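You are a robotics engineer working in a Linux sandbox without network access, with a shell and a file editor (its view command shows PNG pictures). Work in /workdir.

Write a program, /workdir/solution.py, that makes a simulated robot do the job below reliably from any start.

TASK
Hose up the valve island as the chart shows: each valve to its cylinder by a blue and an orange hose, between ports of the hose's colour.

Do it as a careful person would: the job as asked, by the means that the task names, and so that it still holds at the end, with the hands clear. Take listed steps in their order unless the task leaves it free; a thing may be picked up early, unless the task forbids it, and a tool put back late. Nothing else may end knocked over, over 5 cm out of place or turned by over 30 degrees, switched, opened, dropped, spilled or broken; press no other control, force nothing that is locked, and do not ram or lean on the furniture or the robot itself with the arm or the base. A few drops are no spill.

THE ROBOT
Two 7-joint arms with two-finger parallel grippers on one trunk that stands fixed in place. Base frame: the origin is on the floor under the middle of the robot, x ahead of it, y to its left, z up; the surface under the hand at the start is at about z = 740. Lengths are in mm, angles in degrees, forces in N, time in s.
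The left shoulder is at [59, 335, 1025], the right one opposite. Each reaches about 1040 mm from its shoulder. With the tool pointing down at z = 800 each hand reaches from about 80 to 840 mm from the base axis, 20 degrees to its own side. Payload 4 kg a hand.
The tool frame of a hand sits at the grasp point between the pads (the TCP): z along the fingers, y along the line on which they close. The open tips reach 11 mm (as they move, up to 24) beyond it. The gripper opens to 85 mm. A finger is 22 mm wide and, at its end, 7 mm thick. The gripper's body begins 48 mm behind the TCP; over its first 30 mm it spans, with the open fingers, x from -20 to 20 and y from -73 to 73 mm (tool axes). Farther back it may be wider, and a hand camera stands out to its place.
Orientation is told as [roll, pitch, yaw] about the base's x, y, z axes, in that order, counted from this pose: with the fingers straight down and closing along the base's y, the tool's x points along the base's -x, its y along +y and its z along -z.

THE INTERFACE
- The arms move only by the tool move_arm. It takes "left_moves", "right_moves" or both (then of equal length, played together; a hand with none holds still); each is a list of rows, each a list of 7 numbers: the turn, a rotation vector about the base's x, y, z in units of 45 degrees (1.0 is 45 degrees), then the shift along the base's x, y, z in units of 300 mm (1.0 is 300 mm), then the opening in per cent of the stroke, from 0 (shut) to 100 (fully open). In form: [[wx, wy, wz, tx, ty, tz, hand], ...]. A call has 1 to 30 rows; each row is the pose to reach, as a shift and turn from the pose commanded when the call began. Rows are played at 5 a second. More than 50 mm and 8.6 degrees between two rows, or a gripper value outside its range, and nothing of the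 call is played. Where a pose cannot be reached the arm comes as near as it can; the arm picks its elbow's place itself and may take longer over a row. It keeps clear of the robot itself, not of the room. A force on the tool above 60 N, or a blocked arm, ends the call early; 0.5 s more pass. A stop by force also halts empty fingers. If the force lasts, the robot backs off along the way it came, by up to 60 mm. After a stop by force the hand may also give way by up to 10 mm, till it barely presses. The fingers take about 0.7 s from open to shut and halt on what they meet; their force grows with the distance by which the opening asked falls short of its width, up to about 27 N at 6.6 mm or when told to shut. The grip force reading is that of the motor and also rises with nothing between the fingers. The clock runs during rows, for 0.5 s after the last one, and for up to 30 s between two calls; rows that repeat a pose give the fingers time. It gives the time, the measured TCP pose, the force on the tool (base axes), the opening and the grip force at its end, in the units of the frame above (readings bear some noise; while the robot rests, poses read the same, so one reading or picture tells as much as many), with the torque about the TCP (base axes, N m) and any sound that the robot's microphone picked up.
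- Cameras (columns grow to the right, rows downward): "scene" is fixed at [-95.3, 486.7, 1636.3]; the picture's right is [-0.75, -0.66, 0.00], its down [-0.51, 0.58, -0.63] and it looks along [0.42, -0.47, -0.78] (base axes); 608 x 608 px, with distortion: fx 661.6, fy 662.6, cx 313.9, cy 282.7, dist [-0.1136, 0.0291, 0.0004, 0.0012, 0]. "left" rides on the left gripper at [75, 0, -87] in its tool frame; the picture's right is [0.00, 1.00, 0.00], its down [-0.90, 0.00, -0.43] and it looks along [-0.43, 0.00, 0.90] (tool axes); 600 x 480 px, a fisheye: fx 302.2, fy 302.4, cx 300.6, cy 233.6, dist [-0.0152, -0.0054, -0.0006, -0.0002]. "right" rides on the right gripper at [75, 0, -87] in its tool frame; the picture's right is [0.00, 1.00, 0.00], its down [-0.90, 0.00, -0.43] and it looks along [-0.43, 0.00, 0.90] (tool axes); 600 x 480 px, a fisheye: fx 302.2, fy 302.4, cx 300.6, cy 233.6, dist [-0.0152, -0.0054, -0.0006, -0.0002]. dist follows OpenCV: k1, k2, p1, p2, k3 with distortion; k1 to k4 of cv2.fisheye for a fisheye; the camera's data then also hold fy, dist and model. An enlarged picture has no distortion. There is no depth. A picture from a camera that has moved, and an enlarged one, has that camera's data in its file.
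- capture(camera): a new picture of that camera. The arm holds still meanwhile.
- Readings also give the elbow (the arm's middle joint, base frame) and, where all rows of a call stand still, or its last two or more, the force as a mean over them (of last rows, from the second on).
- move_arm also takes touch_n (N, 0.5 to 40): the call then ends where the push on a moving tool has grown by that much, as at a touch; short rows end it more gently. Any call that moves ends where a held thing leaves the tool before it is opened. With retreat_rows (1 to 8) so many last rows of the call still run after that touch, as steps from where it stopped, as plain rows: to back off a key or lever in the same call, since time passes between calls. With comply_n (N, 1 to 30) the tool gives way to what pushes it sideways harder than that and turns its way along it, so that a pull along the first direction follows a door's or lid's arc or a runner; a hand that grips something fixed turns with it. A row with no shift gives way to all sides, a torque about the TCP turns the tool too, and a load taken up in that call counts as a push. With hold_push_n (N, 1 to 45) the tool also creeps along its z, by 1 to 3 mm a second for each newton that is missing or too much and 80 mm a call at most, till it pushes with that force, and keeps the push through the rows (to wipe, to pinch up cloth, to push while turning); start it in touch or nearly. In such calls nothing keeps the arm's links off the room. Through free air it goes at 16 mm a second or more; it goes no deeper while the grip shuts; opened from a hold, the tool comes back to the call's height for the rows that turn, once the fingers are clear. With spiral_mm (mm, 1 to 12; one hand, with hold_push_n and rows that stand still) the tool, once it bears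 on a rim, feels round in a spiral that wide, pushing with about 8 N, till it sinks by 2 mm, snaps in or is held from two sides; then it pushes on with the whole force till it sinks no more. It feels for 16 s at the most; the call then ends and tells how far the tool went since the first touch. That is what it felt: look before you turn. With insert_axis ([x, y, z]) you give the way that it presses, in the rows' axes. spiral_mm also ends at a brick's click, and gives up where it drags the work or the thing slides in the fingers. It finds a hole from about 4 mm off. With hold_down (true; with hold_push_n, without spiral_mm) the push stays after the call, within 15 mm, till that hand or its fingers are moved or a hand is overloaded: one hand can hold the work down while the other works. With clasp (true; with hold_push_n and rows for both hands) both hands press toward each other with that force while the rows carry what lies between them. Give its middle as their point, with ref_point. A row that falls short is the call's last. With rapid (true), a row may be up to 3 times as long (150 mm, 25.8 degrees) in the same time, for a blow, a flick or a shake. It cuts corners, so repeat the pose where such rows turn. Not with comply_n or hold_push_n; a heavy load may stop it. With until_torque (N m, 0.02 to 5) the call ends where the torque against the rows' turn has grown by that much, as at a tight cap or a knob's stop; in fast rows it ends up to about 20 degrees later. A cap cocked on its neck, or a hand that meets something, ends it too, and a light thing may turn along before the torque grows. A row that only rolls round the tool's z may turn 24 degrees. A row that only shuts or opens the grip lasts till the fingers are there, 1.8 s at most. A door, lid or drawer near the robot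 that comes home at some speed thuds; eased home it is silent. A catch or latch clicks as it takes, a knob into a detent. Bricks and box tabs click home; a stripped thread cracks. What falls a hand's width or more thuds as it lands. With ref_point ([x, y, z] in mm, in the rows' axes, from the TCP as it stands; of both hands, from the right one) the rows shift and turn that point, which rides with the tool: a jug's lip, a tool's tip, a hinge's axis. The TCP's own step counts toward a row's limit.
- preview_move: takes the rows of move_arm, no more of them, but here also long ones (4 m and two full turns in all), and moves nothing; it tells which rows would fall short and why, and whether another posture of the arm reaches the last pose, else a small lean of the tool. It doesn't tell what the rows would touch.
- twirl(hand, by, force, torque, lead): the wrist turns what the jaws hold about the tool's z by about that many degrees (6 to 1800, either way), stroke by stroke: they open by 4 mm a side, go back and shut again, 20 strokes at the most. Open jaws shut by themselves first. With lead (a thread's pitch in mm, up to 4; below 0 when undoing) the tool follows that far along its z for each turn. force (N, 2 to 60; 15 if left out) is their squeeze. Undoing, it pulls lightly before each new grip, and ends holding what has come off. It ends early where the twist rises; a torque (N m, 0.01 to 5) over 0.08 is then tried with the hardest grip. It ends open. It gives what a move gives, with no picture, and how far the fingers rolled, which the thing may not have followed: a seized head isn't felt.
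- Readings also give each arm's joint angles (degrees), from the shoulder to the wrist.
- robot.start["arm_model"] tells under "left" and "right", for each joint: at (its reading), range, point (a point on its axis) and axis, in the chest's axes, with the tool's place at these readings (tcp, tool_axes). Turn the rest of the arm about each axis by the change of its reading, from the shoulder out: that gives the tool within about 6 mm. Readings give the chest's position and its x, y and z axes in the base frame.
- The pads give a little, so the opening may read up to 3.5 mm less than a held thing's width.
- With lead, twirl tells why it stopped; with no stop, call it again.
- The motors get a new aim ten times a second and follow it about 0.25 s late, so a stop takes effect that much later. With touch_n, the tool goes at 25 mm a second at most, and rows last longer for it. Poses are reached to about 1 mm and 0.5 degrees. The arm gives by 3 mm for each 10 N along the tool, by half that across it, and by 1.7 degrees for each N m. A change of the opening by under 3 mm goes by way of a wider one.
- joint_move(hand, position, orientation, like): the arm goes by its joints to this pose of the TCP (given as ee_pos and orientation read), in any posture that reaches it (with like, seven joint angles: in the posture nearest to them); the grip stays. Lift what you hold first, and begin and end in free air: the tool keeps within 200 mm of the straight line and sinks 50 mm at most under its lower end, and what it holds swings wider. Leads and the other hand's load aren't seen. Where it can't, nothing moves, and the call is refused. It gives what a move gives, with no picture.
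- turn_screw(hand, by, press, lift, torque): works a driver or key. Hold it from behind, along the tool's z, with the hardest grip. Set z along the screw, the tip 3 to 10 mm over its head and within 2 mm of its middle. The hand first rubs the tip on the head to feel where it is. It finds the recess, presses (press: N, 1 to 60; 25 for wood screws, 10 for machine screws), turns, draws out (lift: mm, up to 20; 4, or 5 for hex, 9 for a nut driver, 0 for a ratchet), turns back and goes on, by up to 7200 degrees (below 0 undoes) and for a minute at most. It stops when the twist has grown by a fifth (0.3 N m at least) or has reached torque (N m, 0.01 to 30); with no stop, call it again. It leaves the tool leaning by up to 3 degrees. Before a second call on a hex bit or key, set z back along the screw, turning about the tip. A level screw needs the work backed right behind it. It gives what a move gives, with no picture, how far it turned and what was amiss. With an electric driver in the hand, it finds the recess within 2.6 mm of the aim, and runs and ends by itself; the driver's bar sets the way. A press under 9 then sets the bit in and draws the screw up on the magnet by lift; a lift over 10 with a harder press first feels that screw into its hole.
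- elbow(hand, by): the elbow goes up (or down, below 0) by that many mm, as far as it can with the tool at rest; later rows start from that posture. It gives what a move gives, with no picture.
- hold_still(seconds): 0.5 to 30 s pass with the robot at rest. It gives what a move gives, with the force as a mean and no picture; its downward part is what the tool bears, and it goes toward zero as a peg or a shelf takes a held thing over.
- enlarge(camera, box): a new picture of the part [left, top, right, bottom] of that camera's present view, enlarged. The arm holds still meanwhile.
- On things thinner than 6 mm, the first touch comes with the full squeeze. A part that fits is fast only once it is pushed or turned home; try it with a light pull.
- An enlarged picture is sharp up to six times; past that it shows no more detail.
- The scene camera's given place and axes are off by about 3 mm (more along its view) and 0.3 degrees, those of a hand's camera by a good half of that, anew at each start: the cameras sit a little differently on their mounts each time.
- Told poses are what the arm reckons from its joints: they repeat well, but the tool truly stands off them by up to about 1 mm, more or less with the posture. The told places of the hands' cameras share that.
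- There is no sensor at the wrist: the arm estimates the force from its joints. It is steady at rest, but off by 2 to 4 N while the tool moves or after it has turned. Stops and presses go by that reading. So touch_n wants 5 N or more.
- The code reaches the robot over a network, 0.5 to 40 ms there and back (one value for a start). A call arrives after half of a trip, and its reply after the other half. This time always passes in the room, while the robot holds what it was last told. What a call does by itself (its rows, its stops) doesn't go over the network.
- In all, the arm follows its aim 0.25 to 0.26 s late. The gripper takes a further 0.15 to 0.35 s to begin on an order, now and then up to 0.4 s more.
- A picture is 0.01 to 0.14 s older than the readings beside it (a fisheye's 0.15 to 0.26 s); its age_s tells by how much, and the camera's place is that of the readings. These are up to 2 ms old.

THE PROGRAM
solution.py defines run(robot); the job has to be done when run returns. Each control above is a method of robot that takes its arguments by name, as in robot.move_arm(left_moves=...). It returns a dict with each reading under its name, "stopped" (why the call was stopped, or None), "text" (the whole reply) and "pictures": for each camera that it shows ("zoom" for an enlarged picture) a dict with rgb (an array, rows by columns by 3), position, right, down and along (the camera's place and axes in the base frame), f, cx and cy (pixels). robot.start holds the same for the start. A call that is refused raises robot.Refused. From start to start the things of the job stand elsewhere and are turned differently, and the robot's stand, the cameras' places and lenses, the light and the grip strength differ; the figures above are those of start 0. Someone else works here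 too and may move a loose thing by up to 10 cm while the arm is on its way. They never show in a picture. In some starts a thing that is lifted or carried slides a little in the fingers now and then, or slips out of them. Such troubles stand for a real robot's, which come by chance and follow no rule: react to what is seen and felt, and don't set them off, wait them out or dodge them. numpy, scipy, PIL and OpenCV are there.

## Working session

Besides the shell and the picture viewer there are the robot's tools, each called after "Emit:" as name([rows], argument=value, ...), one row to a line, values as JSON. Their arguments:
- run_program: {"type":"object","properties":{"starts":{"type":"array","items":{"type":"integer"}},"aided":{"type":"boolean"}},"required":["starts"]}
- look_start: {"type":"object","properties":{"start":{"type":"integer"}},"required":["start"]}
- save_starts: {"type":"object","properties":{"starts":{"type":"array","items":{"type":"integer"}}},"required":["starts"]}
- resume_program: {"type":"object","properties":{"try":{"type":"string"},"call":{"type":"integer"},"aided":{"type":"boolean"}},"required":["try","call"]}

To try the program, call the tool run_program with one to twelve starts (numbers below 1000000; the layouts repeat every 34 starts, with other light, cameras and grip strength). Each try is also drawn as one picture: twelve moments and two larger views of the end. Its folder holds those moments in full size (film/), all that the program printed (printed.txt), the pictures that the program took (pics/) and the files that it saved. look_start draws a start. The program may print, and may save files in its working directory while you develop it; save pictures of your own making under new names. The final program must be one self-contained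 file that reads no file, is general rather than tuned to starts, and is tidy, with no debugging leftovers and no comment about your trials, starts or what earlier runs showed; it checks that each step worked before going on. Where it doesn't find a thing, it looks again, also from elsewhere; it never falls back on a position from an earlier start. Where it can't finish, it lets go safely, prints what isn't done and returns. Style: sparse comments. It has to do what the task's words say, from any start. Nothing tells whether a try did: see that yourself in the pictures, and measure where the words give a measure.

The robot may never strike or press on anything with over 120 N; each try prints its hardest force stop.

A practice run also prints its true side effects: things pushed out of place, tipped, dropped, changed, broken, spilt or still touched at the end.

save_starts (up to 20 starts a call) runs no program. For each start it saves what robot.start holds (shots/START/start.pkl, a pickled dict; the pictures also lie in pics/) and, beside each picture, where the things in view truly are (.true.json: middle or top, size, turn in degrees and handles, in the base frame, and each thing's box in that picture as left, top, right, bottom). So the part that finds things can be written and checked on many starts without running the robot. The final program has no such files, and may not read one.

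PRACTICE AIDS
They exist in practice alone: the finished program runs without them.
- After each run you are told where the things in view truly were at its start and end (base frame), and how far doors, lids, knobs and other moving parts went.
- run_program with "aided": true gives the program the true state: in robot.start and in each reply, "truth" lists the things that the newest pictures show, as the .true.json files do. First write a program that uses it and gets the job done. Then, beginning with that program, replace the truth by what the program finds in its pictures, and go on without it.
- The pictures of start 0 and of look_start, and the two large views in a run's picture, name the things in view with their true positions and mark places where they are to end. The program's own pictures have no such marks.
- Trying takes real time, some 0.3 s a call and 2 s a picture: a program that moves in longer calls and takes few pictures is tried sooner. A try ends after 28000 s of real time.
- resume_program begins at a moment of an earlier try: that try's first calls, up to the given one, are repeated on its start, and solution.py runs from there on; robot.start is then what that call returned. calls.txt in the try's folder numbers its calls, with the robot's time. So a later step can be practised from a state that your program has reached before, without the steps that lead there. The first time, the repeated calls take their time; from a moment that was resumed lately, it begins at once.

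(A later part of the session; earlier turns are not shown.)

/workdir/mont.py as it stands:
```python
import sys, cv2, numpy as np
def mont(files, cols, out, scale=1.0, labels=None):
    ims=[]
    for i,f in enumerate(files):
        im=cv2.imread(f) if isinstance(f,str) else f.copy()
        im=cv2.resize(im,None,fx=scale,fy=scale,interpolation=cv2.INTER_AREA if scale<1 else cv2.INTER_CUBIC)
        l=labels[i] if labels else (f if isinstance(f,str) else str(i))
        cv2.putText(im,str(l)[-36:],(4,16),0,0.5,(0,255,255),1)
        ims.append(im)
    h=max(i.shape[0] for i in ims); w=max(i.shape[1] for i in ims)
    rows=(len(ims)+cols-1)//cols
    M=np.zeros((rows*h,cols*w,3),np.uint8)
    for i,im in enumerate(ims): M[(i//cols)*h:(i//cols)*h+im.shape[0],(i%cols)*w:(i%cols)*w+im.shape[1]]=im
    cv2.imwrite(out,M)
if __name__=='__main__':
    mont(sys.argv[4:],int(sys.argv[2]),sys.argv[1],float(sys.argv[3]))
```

```bash
cd /workdir && cat src/g_hold.py src/h_job.py src/z_rec.py
```

```text
class Hold:
    """How the fingers hold a plug: its middle, its axis and its back, in the tool frame."""

    def __init__(self, centre, axis, back):
        self.centre, self.axis, self.back = (np.array(v, float) for v in (centre, axis, back))
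        self.axes = np.array([self.axis, np.cross(self.back, self.axis), self.back])

    def pose(self, centre, axis, back=UP):
        back = unit(back - (back @ axis) * axis)
        r = np.column_stack([axis, np.cross(back, axis), back]) @ self.axes
        return centre - r @ self.centre, r

    def insertion(self, port, back):
        """The poses before the port, high and low over it, in it and out of the plug's way."""
        seat = port + BODY / 2 * UP
        return [self.pose(seat + d, -UP, back) for d in
                (52 * UP + 35 * back, (STEM + 14) * UP, (STEM + 3) * UP, 0 * UP, 42 * back + 20 * UP)]


# Slanted fingers leave the plug's tip and hose free; upright ones only serve to move a plug on the table.
SLANTED = Hold([-2.7, 0, 23.7], unit([1, 0, 1]), unit([1, 0, -1]))
UPRIGHT = [Hold([0, 0, 18], [sign, 0, 0], [0, 0, -1]) for sign in (1, -1)]


def raised(pose, height):
    return pose[0] + height * UP, pose[1]


def finger_room(pose, obstacles, opening):
    """The least gap between the obstacles and the fingers as they come down and shut."""
    near = obstacles[norm(obstacles[:, :3] - pose[0]) < 90]
    if not len(near):
        return 20.0
    p = (near[:, :3] - pose[0]) @ pose[1]
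    p[:, 1] = np.abs(p[:, 1])
    tip = finger_reach(CORNERS)
    low = np.array([[-11, CORNERS / 2 + 0.5, tip - 22], [-11, CORNERS / 2 + 0.5, -40]])
    high = np.array([[11, opening / 2 + 7, tip], [11, opening / 2 + 14, tip - 22]])
    return min((box_distance(p, low, high) - near[:, 3]).min(), 20.0)


def place_cost(bench, places, obstacles):
    """How poor these places are for a plug that is to be picked up there."""
    cost = (np.maximum(np.abs(bench.local(places)[:, 0] + 178) - 25, 0) / 15) ** 2
    cost += (np.maximum(300 - places[:, 0], 0) / 15) ** 2
    if len(obstacles):
        cost += np.maximum(50 - cKDTree(obstacles[:, :2]).query(places[:, :2])[0], 0) / 7
    return cost


def towed(tail, leads, length):
    """The path of a hose's free end while the other end follows each row of leads."""
    path = [np.broadcast_to(tail, leads[:, 0].shape)]
    for k in range(leads.shape[1]):
        chord = leads[:, k] - path[-1]
        path.append(path[-1] + unit(chord) * np.maximum(norm(chord) - length[k], 0)[:, None])
    return np.stack(path, 1)


def plan_drags(bench, plug, tail, port, partner, obstacles):
    """Ways to tow a hose so that its free plug comes to lie clear: (cost, waypoints with headings, its place)."""
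    start, goal, end = (bench.local(level(p)) for p in (plug.centre, port, tail))
    draw = np.random.default_rng(1).uniform(size=(2000, 4))
    span = min(start[1], goal[1] - 200), max(start[1], goal[1] + 200)
    stops = np.zeros((len(draw), 4, 3))
    stops[:, 0], stops[:, 3] = start, goal
    stops[:, 1:3, 0] = -100 - min(200, bench.origin[0] - 360) * draw[:, :2]
    stops[:, 1:3, 1] = span[0] + (span[1] - span[0]) * draw[:, 2:]
    t, legs = np.arange(1, 13)[:, None] / 12, np.diff(stops, axis=1)
    leads = (stops[:, :3, None] + legs[:, :, None] * t).reshape(len(stops), -1, 3)
    path = towed(end, leads, np.concatenate([np.full(24, TOW_LOW), np.linspace(TOW_LOW, TOW_HIGH, 12)]))
    chords, rest = leads - path[:, 1:], bench.origin + path[:, -1] @ bench.axes
    across = bench.local(bench.pairs[:, 0])[:, 1]
    plate = np.array([[-53, across.min() - 50, -9]]), np.array([[300, across.max() + 52, 9]])
    rub = np.maximum(min(25, box_distance(end, *plate)) - box_distance(path, *plate).min(1), 0)
    slack = np.maximum(TOW_LOW - 25 - norm(chords[:, :24]).min(1), 0) + 2 * (TOW_HIGH - norm(chords[:, -1]))
    kink = np.maximum(0.3 - (unit(legs[:, :2]) * unit(chords[:, [0, 12]])).sum(-1), 0) * norm(legs[:, :2])
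    cost = rub / 2 + slack / 12 + kink.sum(1) / 15 + norm(legs).sum(1) / 150 + place_cost(bench, rest, obstacles)
    cost += np.maximum(norm(rest - level(partner)) - 330, 0) / 40
    ways = []
    for i in np.argsort(cost)[:300]:
        if len(ways) < 3 and all(norm(stops[i] - stops[j]).max() > 70 for j in ways):
            ways.append(i)
    return [(cost[i], [(bench.world(*stops[i, k]), unit(chords[i, 12 * k - 1]) @ bench.axes) for k in (1, 2)], rest[i])
            for i in ways]


class Task(SimpleNamespace):
    """One way to take a plug somewhere: cost, hand, posture, hold, plug, and where to."""


class Job:
    def __init__(self, robot):
        self.rig = Rig(robot)
        self.plan = Planner(self.rig)
        self.bench = None

    def use(self, hand):
        if not self.plan.park(HANDS[hand == "left"]):
            raise GiveUp("the idle arm cannot be taken out of the way")

    def set_up(self):
        rig, plan = self.rig, self.plan
        views = [View(rig.robot.start["pictures"][h]) for h in HANDS]
        pairs = find_port_pairs(views, TABLE + BLOCK_HEIGHT)
        plan.choose_parking()
        for spot, hand in itertools.product(((600, -130), (500, 0), (650, -280)), HANDS[::-1]):
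            if len(pairs) == 6:
                break
            self.use(hand)
            target = np.array([*spot, TABLE])
            if plan.view_from(hand, [target + [-150 - 50 * k, 0, 480] for k in range(3)], target):
                views.append(rig.look(hand))
                pairs = max(find_port_pairs(views[-1:], TABLE + BLOCK_HEIGHT),
                            find_port_pairs(views, TABLE + BLOCK_HEIGHT), key=lambda p: len(p) == 6)
        if len(pairs) != 6:
            raise GiveUp("the ports were not found")
        bench = plan.bench = Bench(pairs)
        middle, views = bench.local(pairs[:, 0])[:, 1].mean(), []
        for hand in HANDS[::-1]:
            self.use(hand)
            s = SIDE[hand]
            for aim, (ahead, left, z), yaw in ((90, (-30, 100, 230), 180), (60, (-110, 140, 200), 90),
                                               (0, (-60, 150, 210), 240), (40, (-130, 20, 210), 30)):
                eyes = [bench.world(ahead - 40 * k, middle + (left + 50 * k) * s, bench.top + z + 15 * k) for k in range(4)]
                if plan.view_from(hand, eyes, bench.world(20, middle + aim * s, bench.top), yaw * s + np.array([0, 30, -30])):
                    views.append((hand, rig.look(hand)))
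        pairs, rig.fix, counts = calibrate(views, pairs)
        self.bench = plan.bench = Bench(pairs)
        dbg("bench", self.bench.origin, self.bench.table, counts)

    def look_at(self, sight, spot, radius=195.0):
        """Adds two views of the spot to the sight."""
        bench, spot = self.bench, level(spot) + self.bench.table * UP
        busy = [h for h in HANDS if not self.plan.is_parked(h) and spot[1] * SIDE[h] > -150]
        near = "left" if spot[1] > 0 else "right"
        for hand in dict.fromkeys(busy + [near, HANDS[near == "left"]]):
            self.use(hand)
            views = []
            for shift in (-60, 60):
                eye = spot + shift * bench.ahead + 400 * UP
                eye[0] = np.clip(eye[0], 330 + shift, bench.origin[0] + shift - 20)
                toward = unit(np.array([330, 250 * SIDE[hand], eye[2]]) - eye)
                if self.plan.view_from(hand, [eye + 60 * k * toward for k in range(4)], spot):
                    views.append(self.rig.look(hand, spot, radius))
            if len(views) == 2:
                return sight.add(views, spot, radius - 5)
        return sight

    def best(self, tasks, paths):
        """The task and the arm that do best; each path goes on from the lifted plug."""
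        found = []
        for hold in {id(t.hold): t.hold for t in tasks}.values():
            own = [i for i, t in enumerate(tasks) if t.hold is hold]
            grasp = hold.pose(tasks[0].plug.centre, tasks[0].plug.axis)
            whole = [[raised(grasp, h) for h in (200, 90, 0, 35)] + paths[i] for i in own]
            for hand in HANDS:
                extra = np.array([tasks[i].cost for i in own]) + 0.5 * self.plan.is_parked(hand)
                for cost, k, posture in self.plan.rank(hand, whole, 26.0, extra)[:1]:
                    found.append(Task(**{**vars(tasks[own[k]]), "cost": cost, "hand": hand, "posture": posture}))
        return min(found, key=lambda t: t.cost, default=None)

    def carry_path(self, task, hold):
        """From the lifted plug to where the open hand has left it in its port."""
        bench, port = self.bench, self.bench.port(task.port)
        path = [hold.pose(level(at) + (bench.table + 45) * UP, axis) for at, axis in task.drag]
        insertion = hold.insertion(port, task.back)
        half = Rotation.from_rotvec(0.6 * between(path[-1][1], insertion[0][1]), degrees=True).as_matrix() @ path[-1][1]
        middle = level(0.45 * task.drag[-1][0] + 0.55 * (port + 35 * task.back)) + (bench.top + 70) * UP
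        return path + [(middle - half @ hold.centre, half)] + insertion

    def plan_insertion(self, plug, drags):
        """The best way to take the plug to a port by one of the drags (cost, port, waypoints, rest), if there is one."""
        tasks = []
        for (cost, port, drag, rest), lean in itertools.product(drags, (-75, -50, -25, 0, 25, 50, 75)):
            back = turn(UP, lean) @ -self.bench.ahead
            twist = wrap(bearing(back) - bearing(drag[-1][1]))
            tasks.append(Task(cost=cost + (twist / 70) ** 2 + (lean / 60) ** 2, hold=SLANTED, plug=plug,
                              port=port, back=back, drag=drag, rest=rest))
        return self.best(tasks, [self.carry_path(t, SLANTED) for t in tasks])

    def plan_shift(self, plug, obstacles, anchor=None):
        """The best way to lay a plug down at a clear place, within its hose's reach of the anchor if it has one."""
        bench, here = self.bench, level(plug.centre)
        plug = Plug(plug.colour, plug.centre, unit(level(plug.axis) + 1e-3 * bench.left))
        if anchor is None:
            pivot = here - TOW_LOW * plug.axis
            ways = [(turn(UP, a) @ plug.axis, TOW_LOW + d) for a in range(-40, 41, 4) for d in (0, 40, 80, 120)]
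        else:
            pivot = level(anchor)
            ways = [(turn(UP, a) @ -bench.ahead, d) for a in range(-64, 65, 4) for d in (245, 270)]
        places = np.array([pivot + axis * d for axis, d in ways])
        costs = place_cost(bench, places, obstacles) + norm(places - here) / 120 + 5 * (norm(places - here) < 30)
        chosen = []
        for i in np.argsort(costs):
            if len(chosen) < 5 and all(norm(places[i] - places[j]) > 35 for j in chosen):
                chosen.append(i)
        tasks = [Task(cost=costs[i], hold=hold, plug=plug, rest=places[i], axis=ways[i][0]) for i in chosen for hold in UPRIGHT]
        return self.best(tasks, [self.shift_path(t, plug) for t in tasks])

    def shift_path(self, task, plug):
        down = task.hold.pose(task.rest + (self.bench.table + FLATS / 2 + 0.5) * UP, task.axis)
        height = 30 if plug.centre[2] < self.bench.table + 12 and self.bench.local(plug.centre)[0] < -60 else 85
        start = task.hold.pose(level(plug.centre) + max(self.bench.table + height, plug.centre[2]) * UP, plug.axis)
        return [start, raised(down, height), down, raised(down, 160)]

    def look_closely(self, task):
        """From over the plug, two views across it; gives the sight and the plug as it lies now."""
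        rig, plug, views = self.rig, task.plug, []
        p, r = raised(task.hold.pose(plug.centre, plug.axis), 90 if task.hold is SLANTED else 130)
        for shift in (-28, 28):
            if rig.move(task.hand, [(p + shift * r[:, 1], r)]):
                return None, None
            views.append(rig.look(task.hand, plug.centre, 65))
        sight = Sight(self.bench).add(views, plug.centre, 62)
        same = [q for q in sight.plugs if q.colour == plug.colour and norm(q.centre - plug.centre) < 15]
        return sight, next((q for q in same if task.hold is not SLANTED or q.axis @ plug.axis > 0.9), None)

    def grasp(self, task):
        """Shuts the fingers on the task's plug and lifts it; gives how far they stayed up, or None without a plug."""
        rig, hand, hold = self.rig, task.hand, task.hold
        self.use(hand)
        rig.opening[hand] = 85.0
        if not self.plan.go(hand, raised(hold.pose(task.plug.centre, task.plug.axis), 200), task.posture):
            return dbg("cannot go")
        sight, plug = self.look_closely(task)
        if plug is None:
            return dbg("not there")
        axis = plug.axis if hold is SLANTED else task.plug.axis
        pose, obstacles = hold.pose(plug.centre, axis), sight.obstacles(plug)
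        ways = list(itertools.product((0.0,) if hold is SLANTED else (0.0, 4.0), (32.0, 27.0, 22.0)))
        rooms = [finger_room(raised(pose, up), obstacles, opening) for up, opening in ways]
        dbg("close", plug.flat, plug.raw[2:], plug.centre - task.plug.centre, np.array(rooms))
        if hold is SLANTED and max(rooms) < -0.5:
            return dbg("no room")
        up, rig.opening[hand] = ways[int(np.argmax(np.minimum(rooms, 0.4)))]
        stop = rig.move(hand, [raised(pose, 16)]) or rig.move(hand, [raised(pose, up)], step=4, touch_n=8)
        up = rig.pose(hand)[0][2] - pose[0][2]
        if stop:
            dbg("descent", stop, up)
        if up < (3 if hold is SLANTED else 6):
            rig.grip(hand, 0.0)
            if 12.5 < rig.width(hand) < (17.0 if hold is SLANTED else 23.0):
                if rig.move(hand, [raised(rig.pose(hand), 30)], step=15) is None:
                    return up
        dbg("bad grip", rig.width(hand))
        self.let_go(hand, raised(pose, max(up, 0) + 1))
        return None

    def let_go(self, hand, pose):
        """Lowers what the hand holds to the pose, opens and rises."""
        self.rig.move(hand, [pose], step=10, touch_n=8)
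        self.rig.grip(hand, 27.0)
        self.rig.move(hand, [raised(self.rig.pose(hand), 60)])
        self.withdraw(hand)

    def shift(self, task):
        dbg("SHIFT", task.hand, self.bench.local(task.plug.centre), self.bench.local(task.rest), task.cost)
        up = self.grasp(task)
        if up is None:
            return
        start, over, down, _ = self.shift_path(task, task.plug)
        if self.rig.move(task.hand, [start, over, raised(down, 12)], step=20, swing=6):
            down, up = self.rig.pose(task.hand), 0
        self.let_go(task.hand, raised(down, max(up, 0)))

    def in_hand(self, hand, colour):
        """The hold as the hand's camera shows it, or None if the plug is gone or sits badly."""
        p, r = self.rig.pose(hand)
        centre, axes = p + r @ SLANTED.centre, SLANTED.axes @ r.T
        outline = Outline(self.rig.look(hand, centre + 3 * axes[0], 34), colour, centre)
        if not outline.found:
            return dbg("in hand: nothing")
        x = [*(axes @ (outline.middle - centre)), 0, 0, 0, CORNERS]
        free, misfit = refine([outline], lambda x: centre + held_marks(x) @ axes, x)
        x, rigid = refine([outline], lambda x: centre + held_marks(np.insert(x, 4, 0)) @ axes, np.delete(free, 4))
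        dbg("in hand", x, rigid, "free", free[[0, 2, 4]], misfit, self.rig.width(hand))
        return Hold(SLANTED.centre + x[:3] @ SLANTED.axes, SLANTED.axis, SLANTED.back)

    def press(self, hand, seated, spiral):
        """Presses the plug into the port under it; tells whether it latched."""
        rig = self.rig
        rows = rig.rows(hand, [rig.pose(hand)] * 5)
        reply = rig.call("move_arm", **{hand + "_moves": rows}, hold_push_n=20, spiral_mm=spiral, insert_axis=[0, 0, -1])
        home, push = rig.pose(hand), rig.now[hand + "_wrist_force"][2]
        dbg("pressed", home[0] - seated[0], "snap" in reply["text"], rig.width(hand), str(reply["stopped"])[-100:-50], push)
        if "snap" not in reply["text"] and home[0][2] - seated[0][2] > 1.5:
            return False
        for _ in range(5):
            rig.move(hand, [raised(rig.pose(hand), 2.0)])
            rise, pull = rig.pose(hand)[0][2] - home[0][2], -rig.now[hand + "_wrist_force"][2]
            if pull > 8 or rise > 3:
                break
        dbg("pull", rise, pull)
        return pull > 8 and rise < 3

    def plug_in(self, task):
        """Does the task; tells whether the plug then sits in its port."""
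        rig, hand, bench = self.rig, task.hand, self.bench
        if self.grasp(task) is None:
            return False
        start = rig.pose(hand)
        hold = self.in_hand(hand, task.plug.colour)
        if hold is None:
            self.let_go(hand, raised(start, -30))
            return False
        path = self.carry_path(task, hold)
        stop = rig.move(hand, path[:-4], step=25, swing=6) or rig.move(hand, [path[-4]], step=15)
        if stop:
            dbg("carry", stop, rig.width(hand))
        for spiral in () if stop else (5, 8, 8):
            hold = self.in_hand(hand, task.plug.colour)
            if hold is None:
                break
            _, high, low, seated, away = hold.insertion(bench.port(task.port), task.back)
            if rig.move(hand, [high, low], step=8):
                break
            if self.press(hand, seated, spiral):
                bench.filled.add(task.port)
                rig.move(hand, [raised(rig.pose(hand), -2)])
                rig.grip(hand, 27.0)
                rig.move(hand, [away], step=15)
                self.withdraw(hand)
                return True
            rig.move(hand, [raised(rig.pose(hand), high[0][2] - rig.pose(hand)[0][2])], step=8)
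        if rig.width(hand) > 8 and rig.move(hand, path[-5:len(task.drag) - 2:-1] if len(task.drag) > 1 else path[-5::-1], step=25, swing=6) is None:
            self.let_go(hand, raised(rig.pose(hand), -36))
        else:
            self.let_go(hand, rig.pose(hand))
        return False

    def withdraw(self, hand):
        """Takes the open hand up and toward the robot, away from the hoses."""
        rig, bench = self.rig, self.bench
        p, r = rig.pose(hand)
        upright = Rotation.align_vectors([-UP], [r[:, 2]])[0].as_matrix() @ r
        ahead, left, _ = bench.local(p)
        ways = [[(bench.world(min(ahead, v), left - r[:, 2] @ bench.left * 40, p[2] + 50), r),
                 (bench.world(min(ahead, v), left, bench.table + 260), turned)]
                for v in (-90, -60, -30, 100) for turned in (upright, r)]
        costs, _ = self.plan.direct(hand, ways)
        stop = rig.move(hand, ways[int(np.argmin(costs + 0.3 * np.arange(len(ways))))])
        if stop or not np.isfinite(costs.min()):
            dbg("withdraw", stop, costs)

    def survey(self, colour, count):
        """Looks over the table until it has seen so many loose plugs of the colour."""
        sight, side = Sight(self.bench), 1 if colour == "blue" else -1
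        spots = [(-115, 400), (-115, 110), (-115, -180), (-115, -460), (130, 400), (130, 0), (130, -400)]
        for ahead, left in spots:
            self.look_at(sight, self.bench.world(ahead, left * side - 20, 0))
            if sum(p.colour == colour for p in sight.plugs) >= count and left < 400:
                break
        return sight

    def first_end(self, colour, links):
        """Puts one plug of a loose hose into a port of one of the links; gives the task that did."""
        bench, failed = self.bench, []
        for _ in range(10):
            sight, tasks, shifts = self.survey(colour, 2 * len(links)), [], []
            plugs = [p for p in sight.plugs if p.colour == colour]
            for plug in sorted(plugs, key=lambda p: bench.local(p.centre + 150 * p.axis)[1] ** 2)[:max(len(links), 2)]:
                hose = trace_hose(sight.views, plug, bench.table)[0]
                obstacles, tail = sight.obstacles(plug, hose), hose[-1] + 19 * unit(hose[-1] - hose[-4])
                failures = sum(norm(plug.centre - p) < 15 for p in failed)
                room = finger_room(SLANTED.pose(plug.centre, plug.axis), sight.obstacles(plug), 24)
                drags = [(cost + max(3 - room, 0) * 2 + 6 * failures, (a, colour), stops, rest)
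                         for link in links for a, b in (link, link[::-1])
                         for cost, stops, rest in plan_drags(bench, plug, tail, bench.port((a, colour)), bench.port((b, colour)), obstacles)]
                drags.sort(key=lambda d: d[0])
                task = failures < 2 and (self.plan_insertion(plug, drags[:5]) or self.plan_insertion(plug, drags[5:13]))
                dbg("  cand", bench.local(plug.centre), room, drags[0][0], task and task.cost)
                tasks += [task] if task else []
                shifts.append((failures, plug, obstacles))
            task = min(tasks, key=lambda t: t.cost, default=None)
            if task and task.cost < 30:
                dbg("LEAD", task.hand, task.port, bench.local(task.plug.centre), *[bench.local(at)[:2] for at, _ in task.drag], "rest", bench.local(task.rest), "back", bearing(task.back), task.cost)
                if self.plug_in(task):
                    return task
            else:
                shifts.sort(key=lambda s: s[0])
                task = next(filter(None, (self.plan_shift(plug, obstacles) for _, plug, obstacles in shifts)), None)
                if task is None:
                    raise GiveUp(f"no loose {colour} hose was found within reach")
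                self.shift(task)
            failed.append(task.plug.centre)
        raise GiveUp(f"no {colour} plug could be put in")

    def find_free_end(self, anchor, colour, expected):
        """The sight, the loose plug whose hose leads to the anchor, and that hose."""
        bench, sight = self.bench, Sight(self.bench)
        top = anchor + (BODY + COLLAR) * UP
        around = [anchor + v * bench.ahead + u * bench.left for v in (-170, 70) for u in (-140, 140)]
        for spot in [expected + 0.3 * (anchor - expected)] + sorted(around, key=lambda p: norm(p - expected)):
            self.look_at(sight, spot)
            found = []
            for plug in sight.plugs:
                if plug.colour == colour and norm(plug.tail - top) < HOSE:
                    hose, tint = trace_hose(sight.views, plug, bench.table)
                    found.append((norm(hose[-12:] - top).min(), plug, hose))
                    dbg("  cand", bench.local(plug.centre), plug.axis, plug.flat, norm(level(plug.centre - top)), found[-1][0], tint.mean(), hose[:, 2].max())
            miss, plug, hose = min(found, key=lambda f: f[0], default=(np.inf, None, None))
            if miss < 90:
                return sight, plug, hose
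        raise GiveUp(f"the free end of a {colour} hose was not found")

    def second_end(self, first, port, expected):
        """Puts the free plug of the hose that sits in the first port into the other one."""
        bench, anchor, failed = self.bench, self.bench.port(first), []
        for _ in range(10):
            sight, plug, hose = self.find_free_end(anchor, port[1], expected)
            inward = level(anchor - plug.centre)
            drag = [(plug.centre + unit(inward) * max(norm(inward) - 245, 0), unit(level(plug.axis) - 1e-3 * inward))]
            failures = sum(norm(plug.centre - p) < 15 for p in failed)
            task = failures % 2 == 0 and self.plan_insertion(plug, [(0.0, port, drag, None)])
            if task and task.cost < 20:
                dbg("TRAIL", task.hand, task.port, "back", bearing(task.back), task.cost)
                expected = plug.centre
                if self.plug_in(task):
                    return
            else:
                task = self.plan_shift(plug, sight.obstacles(plug, hose), anchor)
                if task is None:
                    raise GiveUp(f"a {port[1]} plug lies out of reach")
                self.shift(task)
                expected = task.rest
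            failed.append(plug.centre)
        raise GiveUp(f"a {port[1]} plug could not be put in")

    def work(self):
        self.set_up()
        chart = read_chart(self)
        for colour in ("blue", "orange"):
            links = list(chart)
            while links:
                task = self.first_end(colour, links)
                link = next(link for link in links if task.port[0] in link)
                port = sum(link) - task.port[0], colour
                self.second_end(task.port, port, task.rest)
                self.bench.add_arch(task.port, port)
                links.remove(link)
                self.look_at(Sight(self.bench), self.bench.world(20, -30, 0), 260)


def run(robot):
    job = Job(robot)
    try:
        job.work()
    except GiveUp as reason:
        print("Not done:", reason)
    for hand in HANDS:
        job.plan.park(hand)

import json as _js
class _Rec:
    def __init__(s, robot):
        s._r = robot; s.Refused = robot.Refused; s.start = robot.start; s.log = [("start", {}, s._pack(robot.start))]; s.t = 0
    def _pack(s, d):
        d = dict(d)
        d['pictures'] = {c: {k: v for k, v in p.items() if k != 'rgb'} for c, p in d.get('pictures', {}).items()}
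        if 'time_s' in d: d['text'] = '\n'.join(l for l in d['text'].split('\n') if not l.startswith(('left_', 'right_', 'chest', 'time_s')))
        return d
    def __getattr__(s, name):
        def f(**kw):
            try: r = getattr(s._r, name)(**kw)
            except s.Refused as e:
                s.log.append((name, kw, str(e))); print('   REFUSED', name, str(e)[:200]); raise
            s.log.append((name, {k: (len(v) if k.endswith('moves') else v) for k, v in kw.items()}, s._pack(r))); s.t = r.get('time_s', s.t); _state[0] = len(s.log) - 1; _state[1] = s.t
            return r
        return f
_state = [0, 0]
def dbg(*a):
    np.set_printoptions(precision=1, suppress=True, linewidth=220)
    print('[%d %.0fs]' % tuple(_state), *[round(float(x), 2) if isinstance(x, (float, np.floating)) else x for x in a])
_run = run
def run(robot):
    r = _Rec(robot)
    try: _run(r)
    finally:
        if not hasattr(type(robot), 'replay'): _js.dump(r.log, open('log.json', 'w'), default=lambda o: o.tolist())
```

```bash
cd /workdir && ls; ls runs; ls runs/010_start12 | head; cat dev.py t11.py lg.py pic.py; head -c 6000 runs/010_start12/printed.txt
```

```text
__pycache__
base0.py
build.sh
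cam0.py
dev.py
ex1.py
ex2.py
ex3.py
ex4.py
kin0.py
lg.py
mont.py
pic.py
pics
poses.pkl
runs
shots
solution.py
src
start0
t1.py
t10.py
t11.py
t12.py
t13.py
t2.py
t3.py
t4.py
t5.py
t6.py
t7.py
t8.py
t9.py
tmp
003_start0
004_start0
005_start22
005_start26
005_start32
006_start26
006_start32
007_start11
007_start12
007_start20
008_start12
009_start12
010_start12
calls.txt
film
film.png
log.json
pics
printed.txt
solution.py
import numpy as np, cv2, json, glob, os, pickle
def load(path):
    path=path.replace('.png','')
    d=json.load(open(path+'.json'))
    for k in ('position','right','down','along'): d[k]=np.array(d[k],float)
    d['rgb']=cv2.imread(path+'.png')[:,:,::-1].copy()
    return d
def save(path,rgb): cv2.imwrite(path,rgb[:,:,::-1] if rgb.ndim==3 else rgb)
def loadlog(run,pics=True):
    d=sorted(glob.glob(f'runs/{run}'))[0]
    L=json.load(open(d+'/log.json'))
    files=sorted((f for f in glob.glob(d+'/pics/*.png') if not os.path.basename(f).startswith('000')),key=lambda f:int(os.path.basename(f).split('_')[0]))
    k=0
    for i,(n,kw,r) in enumerate(L):
        if isinstance(r,dict):
            for c,p in r['pictures'].items():
                if i==0: f=d+f'/pics/000_{c}.png'
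                else: f=files[k]; k+=1
                assert f.endswith(c+'.png'),(f,c)
                p['file']=f
                if pics: p['rgb']=cv2.imread(f)[:,:,::-1].copy()
    return L
SRC=['a_base','b_kin','c_ports','d_plan','e_plugs','f_chart','g_hold','h_job']
def code(): return ''.join(open(f'src/{n}.py').read() for n in SRC if os.path.exists(f'src/{n}.py'))
def dbg(*a): print(*a)
def logviews(L,View,fix=None):
    from scipy.spatial.transform import Rotation
    now=dict(L[0][2]); out=[]
    for i,(n,kw,r) in enumerate(L):
        if i==0 or not isinstance(r,dict): continue
        now.update(r)
        if n in('capture','enlarge') and kw['camera']!='scene':
            h=kw['camera']; tool=(np.array(now[h+'_ee_pos']),Rotation.from_euler('xyz',now[h+'_orientation'],degrees=True).as_matrix()@np.diag([-1,1,-1.]))
            S=L[0][2]; p0=np.array(S[h+'_ee_pos']); r0=Rotation.from_euler('xyz',S[h+'_orientation'],degrees=True).as_matrix()@np.diag([-1,1,-1.]); f=S['pictures'][h]
            pic=dict(list(r['pictures'].values())[0]); pic.update({k:tool[1]@r0.T@f[k] for k in('right','down','along')}); pic['position']=tool[0]+tool[1]@r0.T@(f['position']-p0)
            out.append((i,h,View(pic,tool,fix and fix[h])))
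    return out
from dev import *; import time
exec(code()); np.set_printoptions(precision=2,suppress=True,linewidth=200)
def calib(run):
    f=f'tmp/cal_{run}.pkl'
    L=loadlog(run)
    if not os.path.exists(f):
        V=logviews(L,View); cal=[(h,v) for i,h,v in V if v.fisheye][:8]
        pairs=find_port_pairs([View(L[0][2]['pictures'][h]) for h in HANDS],788)
        pickle.dump(calibrate(cal,pairs)[:2],open(f,'wb'))
    P,fix=pickle.load(open(f,'rb'))
    return L,Bench(P),{i:v for i,h,v in logviews(L,View,fix)}
if __name__=='__main__':
  L,b,V=calib('008_start12')
  c=np.array([378,-45.2,747.])
  for CORNERS in (15.4,16.2):
    O=[Outline(V[i],'blue',c) for i in (30,32)]
    for roll in (0,30): print(CORNERS,roll,refine(O,[*c,-89,0,roll]))
    for o in O: print('  single',refine([o],[*c,-89,0,30]))
  ims=[]
  for i in (37,40):
    v=V[i]; p,r=v.tool; H=Hold(); cen=p+r@H.centre; ax=r@H.axis; bk=r@H.back
    print('cam in hold frame',(v.origin-cen)@ax,(v.origin-cen)@bk,(v.origin-cen)@r[:,1])
    s,y=np.meshgrid(np.arange(32,-28,-.07),np.arange(-14,14,.07),indexing='ij')
    im=np.ascontiguousarray(v.sample(v.rgb,cen+s[...,None]*ax+y[...,None]*r[:,1]-3*bk)[...,::-1])
    for k in range(-25,31,5): cv2.putText(im,str(k),(0,int((32-k)/.07)),0,.5,(0,255,255)); cv2.line(im,(0,int((32-k)/.07)),(60,int((32-k)/.07)),(0,255,255))
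    ims.append(im)
  for i in (30,32):
    v=V[i]; ax=heading(-89)
    im=np.ascontiguousarray(v.sample(v.rgb,c+s[...,None]*ax+y[...,None]*np.cross(ax,UP))[...,::-1])
    for k in range(-25,31,5): cv2.putText(im,str(k),(0,int((32-k)/.07)),0,.5,(0,255,255)); cv2.line(im,(0,int((32-k)/.07)),(60,int((32-k)/.07)),(0,255,255))
    ims.append(im)
  from mont import mont; mont(ims,4,'tmp/a.png',1)
import sys
from dev import *
L=loadlog(sys.argv[1],False); a,b=int(sys.argv[2]),int(sys.argv[3])
for i,(n,kw,r) in list(enumerate(L))[a:b+1]:
    if isinstance(r,str): print(i,n,kw,r); continue
    h='left' if ('left_moves' in kw or kw.get('hand')=='left' or kw.get('camera')=='left') else 'right'
    if n in('capture','enlarge'): print(i,n,kw,os.path.basename(list(r['pictures'].values())[0]['file'])); continue
    kw={k:v for k,v in kw.items() if k not in('position','orientation','like')}
    print(i,n,kw,r.get('time_s'),r[h+'_ee_pos'],r[h+'_orientation'],'F',r[h+'_wrist_force'],'w',r[h+'_width'],r[h+'_joint angles'] if len(sys.argv)>4 else '',repr(r['text'][:400]))
import sys
from dev import *
from mont import mont
L=loadlog(sys.argv[1],False); fs=[];lab=[]
for a in sys.argv[4:]:
    i=int(a)
    while L[i][0] not in('capture','enlarge'): i-=1
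    fs.append(list(L[i][2]['pictures'].values())[0]['file']); lab.append(f"{i} {L[i][1]['camera']}")
mont(fs,int(sys.argv[2]),'tmp/a.png',float(sys.argv[3]),lab)
[18 51s] calibration 0.05 [0.2 0.2 0.1] [2 5 8 8 8 8 8 8 6 8 5 4]
[18 51s] bench [ 569.6 -100.     0. ] 740.01 [2 5 8 8 8 8 8 8 6 8 5 4]
[26 63s]   cand [-201.2  144.   747. ] -1.96 14.58 16.12
[26 63s]   cand [-76.4 101.3 747. ] 11.02 5.96 None
[26 63s]   cand [-191.9   54.7  747. ] 10.46 2.84 4.48
[26 63s] LEAD left (3, 'blue') [-191.9   54.7  747. ] [-185.9   39.3] [-152.8 -131.1] rest [-145.4  169.2    0. ] back -154.95 4.48
[31 79s] close True [747.1  91.1  -2.8  -5.5] [-0.8  0.2  0. ] [10.8 10.8 10.8]
[36 86s] in hand [ 0.4 -0.5 -0.4 -0.1 -2.5 15.6] 0.17 free [ 0.   0.8 -3.9] 0.14 15.6
[40 95s] in hand [ 0.2 -0.4  0.1  0.3 -2.8 15.4] 0.13 free [ 0.2  0.2 -0.2] 0.13 15.6
[42 100s] pressed [-0.7 -0.3 -0.7] True 15.6 and): it sank and bears again, or is held from two -1.0
[44 102s] pull 0.7 10.3
[52 115s]   cand [-76.1 101.3 747. ] [-0.1 -1.  -0. ] True 181.32 442.53 0.94 747.19
[52 115s]   cand [-138.2  125.   747. ] [-0.1 -1.  -0. ] True 241.48 505.47 0.58 745.01
[52 115s]   cand [-154.4  179.5  747. ] [-0.7  0.7 -0. ] True 291.67 13.11 1.0 838.04
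[52 115s] TRAIL right (0, 'blue') back 155.05 1.21
[58 129s] close True [747.2 314.2  -1.    1.2] [ 0.6 -0.7  0. ] [-2.1 -1.6 -0.5]
[58 129s] no room
[62 134s]   cand [-138.1  123.4  747. ] [-0.1 -1.  -0. ] True 240.32 502.04 0.15 747.01
[62 134s]   cand [-154.2  178.   747. ] [-0.7  0.7 -0. ] True 290.47 28.47 0.64 831.93
[62 134s]   cand [-75.9  99.9 747. ] [-0.1 -1.   0. ] True 180.13 443.45 0.45 745.21
[62 134s] SHIFT right [-154.2  178.   747. ] [-198.4   88.8    0. ] 0.98
[67 141s] close True [747.7 314.1   0.    2.2] [0.7 0.2 0. ] [-2.5 -2.3 -1.9  1.5  1.5  1.5]
[80 160s]   cand [-76.  100.7 747. ] [-0.1 -1.  -0. ] True 180.81 435.35 -0.03 745.09
[80 160s]   cand [-146.8   47.4  747. ] [ 0.6 -0.8 -0. ] True 205.36 434.86 0.52 747.37
[80 160s]   cand [-198.5   88.5  747. ] [-0.9  0.5  0. ] True 269.93 88.96 0.92 921.62
[80 160s] TRAIL right (0, 'blue') back -179.95 0.48
[85 167s] close True [746.4 151.9   0.8  -4. ] [0.3 0.6 0. ] [-2. -2. -2.]
[85 167s] no room
[89 171s]   cand [-75.4 100.9 747. ] [-0.1 -1.  -0. ] True 180.61 438.0 0.0 747.21
[89 171s]   cand [-146.5   47.8  747. ] [ 0.6 -0.8 -0. ] True 205.23 436.03 0.52 745.49
[89 171s]   cand [-198.3   88.9  747. ] [-0.9  0.5  0. ] True 269.92 70.65 1.0 913.3
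[89 171s] SHIFT right [-198.3   88.9  747. ] [-140.7  162.7    0. ] 1.69
[94 180s] close True [747.4 332.1  -3.1   3.2] [ 0.5 -0.   0. ] [-2.5 -2.5 -2.5  1.5  1.5  1.5]
[107 198s]   cand [-143.7  161.4  747. ] [-0.8  0.7  0. ] True 271.06 24.71 0.89 843.58
[107 198s]   cand [-75.7  99.7 747. ] [-0.1 -1.  -0. ] True 179.79 442.63 0.39 747.01
[107 198s]   cand [-96.3 109.  747. ] [ 0.5 -0.9 -0. ] True 200.44 496.34 0.3 750.69
[107 198s] SHIFT right [-143.7  161.4  747. ] [-178.5  120.7    0. ] 0.55
[112 206s] close True [747.8 319.4  -0.1   2. ] [0.3 0.3 0. ] [-2.5 -2.5 -2.5  1.5  1.5  1.5]
[125 226s]   cand [-73.6 100.3 747. ] [-0.1 -1.   0. ] True 178.98 444.2 0.15 747.01
[125 226s]   cand [-119.9   77.3  753.2] [ 0.7 -0.7  0. ] False 197.12 455.16 0.39 750.27
[125 226s]   cand [-180.3  116.2  755.1] [-0.9  0.5  0.1] False 268.87 61.5 0.98 909.7
[125 226s] TRAIL right (0, 'blue') back 155.05 0.41
[130 234s] close True [746.9 329.1  -5.6   3.9] [-1.3  1.2 -8.1] [-2.1 -2.1 -2.1]
[130 234s] no room
[134 239s]   cand [-73.6 100.4 747. ] [-0.1 -1.  -0. ] True 179.03 438.07 0.12 746.82
[134 239s]   cand [-120.5   77.2  747. ] [ 0.7 -0.7  0. ] True 197.58 453.07 0.39 745.82
[134 239s]   cand [-181.8  116.9  747. ] [-0.9  0.5 -0. ] True 270.49 61.48 0.79 896.16
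[134 239s] SHIFT right [-181.8  116.9  747. ] [-183.8   61.7    0. ] 0.62
[139 246s] close True [747.4 329.2  -3.8   2.2] [ 0.9 -0.   0. ] [-2.5 -2.5 -2.5  1.5  1.5  1.5]
[152 264s]   cand [-73.9 100.  747. ] [-0.1 -1.   0. ] True 178.94 436.03 -0.09 744.82
[152 264s]   cand [-119.6   28.8  747. ] [ 0.8 -0.6 -0. ] True 173.0 414.57 0.45 751.15
[152 264s]   cand [-185.6   58.9  747. ] [-1.   0.3 -0. ] True 245.47 55.19 0.99 894.57
[152 264s] TRAIL right (0, 'blue') back -179.95 0.29
[157 272s] close False [748.7 162.9  13.2  -4.9] [0.1 1.1 1.7] [-1.7 -0.8  0.4]
[162 278s] in hand [ 0.9 -0.4 -2.5 -0.9  4.7 15.7] 0.23 free [ -0.5   2.3 -13.4] 0.11 15.6
[165 285s] in hand [ 0.8 -1.  -2.1  3.2  9.2 15.9] 0.38 free [ 0.6 -2.9 -3.8] 0.37 15.6
[167 292s] pressed [-0.   1.4 -3.4] True 15.6 and): it sank and bears again, or is held from two -1.0
[169 294s] pull 0.9 12.3
[186 323s]   cand [-76.8 101.  747. ] -7.84 26.68 None
[186 323s]   cand [-59.8  92.6 747. ] -8.29 27.69 None
[186 323s] SHIFT left [-76.8 101.  747. ] [-149.3  116.5    0. ] 0.91
[191 334s] close True [745.8 264.1   1.6   4. ] [0.  0.3 0. ] [-13.3 -10.8  -8.3  -9.9  -9.9  -8.3]
[193 338s] descent stopped in row 4 (left hand): the force on the tool changed by as much as was asked; the commanded pose now lies on the row's line, as far along as the tool got 12.29
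[193 338s] bad grip 22.1
[205 353s]   cand [-76.4 101.1 747. ] -7.78 32.56 None
[205 353s]   cand [-59.5  92.6 747. ] -8.23 27.44 None
[205 353s] SHIFT left [-76.4 101.1 747. ] [-148.9  116.8    0. ] 0.75
[210 363s] close True [744.7 264.2   2.2   3. ] [-0.3  0.3  0. ] [-13.2 -10.7  -8.2  -9.9  -9.9  -8.2]
[212 366s] descent stopped in row 4 (left hand): the force on the tool changed by as much as was asked; the commanded pose now lies on the row's line, as far along as the tool got 12.69
[212 366s] bad grip 22.1
[224 381s]   cand [-76.6 101.1 747. ] -7.78 38.55 False
[224 381s]   cand [-59.8  92.6 747. ] -8.09 27.29 None
[224 381s] SHIFT left [-76.6 101.1 747. ] [-149.1  116.9    0. ] 0.75
[229 390s] close True [744.8 264.1   2.2   2.9] [-0.1  0.3  0. ] [-13.3 -10.8  -8.3  -9.9  -9.9  -8.3]
[231 393s] descent stopped in row 4 (left hand): the force on the tool changed by as much as was asked; the commanded pose now lies on the row's line, as far along as the tool got 12.29
[231 393s] bad grip 22.1
[266 442s]   cand [-76.2 101.3 747. ] -1.82 32.63 False
[266 442s]
```

View /workdir/start0/pics/000_scene.png

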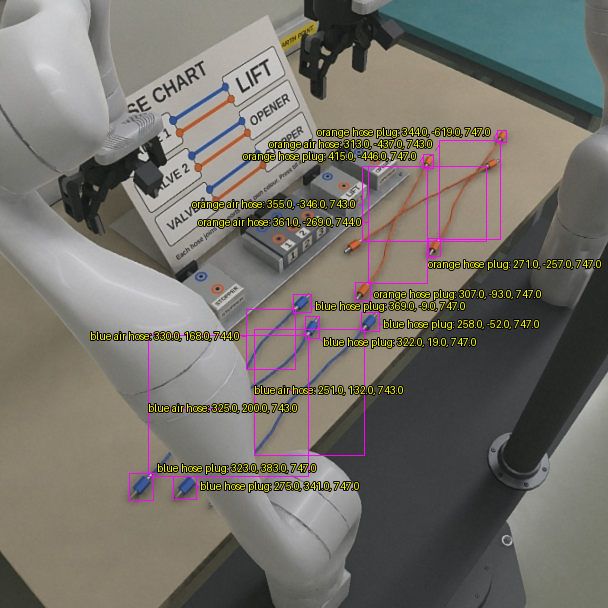

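```bash
cd /workdir && python3 lg.py 010_start12 18 52 | cut -c1-220; python3 pic.py 010_start12 3 0.9 20 22 24 26 50 52
```

```text
18 capture {'camera': 'left'} 025_left.png
19 move_arm {'left_moves': 11} 56.2 [440.8, 334.5, 1049.7] [-7.6, 2.4, 58.9] F [-1.0, 0.2, 2.0] w 85.1  "left joints allow a turn about the tool's z of: [120.0, -300.0]"
20 enlarge {'camera': 'left', 'box': [164, 0, 436, 270]} 028_zoom.png
21 move_arm {'left_moves': 5} 57.9 [531.5, 335.2, 1040.7] [7.7, 11.3, 61.9] F [-1.6, 1.1, 0.1] w 85.1  "left joints allow a turn about the tool's z of: [90.0, -310.0]"
22 enlarge {'camera': 'left', 'box': [163, 1, 434, 272]} 030_zoom.png
23 move_arm {'left_moves': 9} 61.5 [440.7, 44.4, 1049.9] [-7.3, 2.9, 58.8] F [-0.4, 0.4, 1.1] w 85.1  "left joints allow a turn about the tool's z of: [140.0, -260.0]"
24 enlarge {'camera': 'left', 'box': [163, 1, 434, 272]} 033_zoom.png
25 move_arm {'left_moves': 5} 63.1 [531.8, 45.4, 1040.7] [7.6, 11.3, 61.5] F [-0.9, -1.1, 1.8] w 85.1  "left joints allow a turn about the tool's z of: [110.0, -270.0]"
26 enlarge {'camera': 'left', 'box': [163, 0, 434, 271]} 035_zoom.png
27 joint_move {'hand': 'left'} 76.6 [377.4, -30.0, 965.8] [0.0, 44.9, 91.1] F [2.3, 0.5, 2.0] w 85.1  ''
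28 move_arm {'left_moves': 5} 78.1 [404.3, -30.7, 855.6] [0.1, 45.0, 91.2] F [1.8, -0.9, 1.5] w 85.1  "left joints allow a turn about the tool's z of: [180.0, -320.0]"
29 enlarge {'camera': 'left', 'box': [250, 219, 418, 388]} 039_zoom.png
30 move_arm {'left_moves': 4} 79.4 [350.1, -31.2, 856.0] [0.0, 44.9, 91.1] F [-0.3, 0.8, 3.2] w 85.1  "left joints allow a turn about the tool's z of: [190.0, -320.0]"
31 enlarge {'camera': 'left', 'box': [177, 219, 345, 387]} 041_zoom.png
32 move_arm {'left_moves': 4} 81.8 [376.2, -30.2, 781.1] [0.2, 45.2, 91.1] F [0.8, 0.9, 3.3] w 32.0  "left joints allow a turn about the tool's z of: [190.0, -340.0]"
33 move_arm {'left_moves': 6, 'touch_n': 8} 83.5 [376.8, -30.0, 765.9] [0.2, 45.2, 91.1] F [-0.5, 0.2, -1.5] w 32.0  "left joints allow a turn about the tool's z of: [190.0, -340.0]"
34 move_arm {'left_moves': 3} 85.2 [376.7, -30.0, 765.9] [-0.5, 45.2, 90.6] F [0.6, -1.2, -0.1] w 15.6  "left joints allow a turn about the tool's z of: [190.0, -340.0]"
35 move_arm {'left_moves': 4} 86.5 [377.0, -30.1, 795.9] [-0.5, 45.2, 90.6] F [0.0, 0.7, -2.4] w 15.6  "left joints allow a turn about the tool's z of: [190.0, -330.0]"
36 enlarge {'camera': 'left', 'box': [223, 201, 370, 349]} 047_zoom.png
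37 move_arm {'left_moves': 22} 91.6 [520.3, -179.8, 875.0] [-12.0, -23.7, 45.9] F [-2.2, -1.2, -2.2] w 15.6  "left joints allow a turn about the tool's z of: [120.0, -280.0]"
38 move_arm {'left_moves': 7} 93.5 [561.3, -160.9, 867.5] [0.4, -45.1, 24.7] F [-2.1, -1.7, -2.2] w 15.6  "left joints allow a turn about the tool's z of: [110.0, -250.0]"
39 move_arm {'left_moves': 5} 95.0 [591.9, -146.7, 841.4] [-0.2, -44.8, 25.2] F [-3.1, -1.3, -2.0] w 15.6  "left joints allow a turn about the tool's z of: [110.0, -250.0]"
40 enlarge {'camera': 'left', 'box': [223, 201, 370, 349]} 052_zoom.png
41 move_arm {'left_moves': 5} 96.7 [593.3, -146.2, 830.2] [-0.2, -44.8, 25.2] F [-2.9, -2.2, -0.7] w 15.6  "left joints allow a turn about the tool's z of: [110.0, -250.0]"
42 move_arm {'left_moves': 5, 'hold_push_n': 20, 'spiral_mm': 5, 'insert_axis': [0, 0, -1]} 99.9 [592.3, -146.5, 813.7] [0.3, -47.0, 25.6] F [-2.7, -1.1, -1.0] w 15.6  "left joints allow a turn about the tool's z of: [11
43 move_arm {'left_moves': 3} 101.0 [592.4, -146.4, 813.8] [0.4, -46.8, 25.5] F [-1.9, -1.9, -5.4] w 15.6  "left joints allow a turn about the tool's z of: [110.0, -240.0]"
44 move_arm {'left_moves': 3} 102.1 [592.4, -146.4, 814.4] [0.4, -46.5, 25.5] F [-2.6, -3.1, -10.3] w 15.6  "left joints allow a turn about the tool's z of: [110.0, -240.0]"
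45 move_arm {'left_moves': 3} 103.2 [592.4, -146.5, 814.6] [0.4, -46.6, 25.6] F [-4.2, -2.5, -6.7] w 15.6  "left joints allow a turn about the tool's z of: [110.0, -240.0]"
46 move_arm {'left_moves': 3} 106.3 [592.5, -146.5, 814.7] [0.3, -46.4, 25.6] F [-3.4, -1.4, -2.4] w 27.1  "left joints allow a turn about the tool's z of: [110.0, -280.0]"
47 move_arm {'left_moves': 6} 108.1 [554.6, -164.0, 835.2] [0.3, -45.3, 24.6] F [-3.4, -0.8, -1.6] w 27.1  "left joints allow a turn about the tool's z of: [110.0, -290.0]"
48 move_arm {'left_moves': 12} 111.0 [479.9, -163.5, 1000.4] [-0.1, -0.3, 24.9] F [-1.0, -1.7, -2.1] w 27.1  "left joints allow a turn about the tool's z of: [80.0, -280.0]"
49 move_arm {'left_moves': 7} 113.0 [488.6, 37.4, 1053.2] [-3.9, -0.2, 29.6] F [-2.0, 1.0, -2.2] w 27.1  "left joints allow a turn about the tool's z of: [100.0, -300.0]"
50 enlarge {'camera': 'left', 'box': [163, 1, 434, 272]} 065_zoom.png
51 move_arm {'left_moves': 7} 115.1 [557.3, 62.3, 1040.4] [7.6, 11.2, 61.6] F [-1.8, -1.9, -1.9] w 27.1  "left joints allow a turn about the tool's z of: [110.0, -270.0]"
52 enlarge {'camera': 'left', 'box': [163, 0, 434, 271]} 068_zoom.png
```

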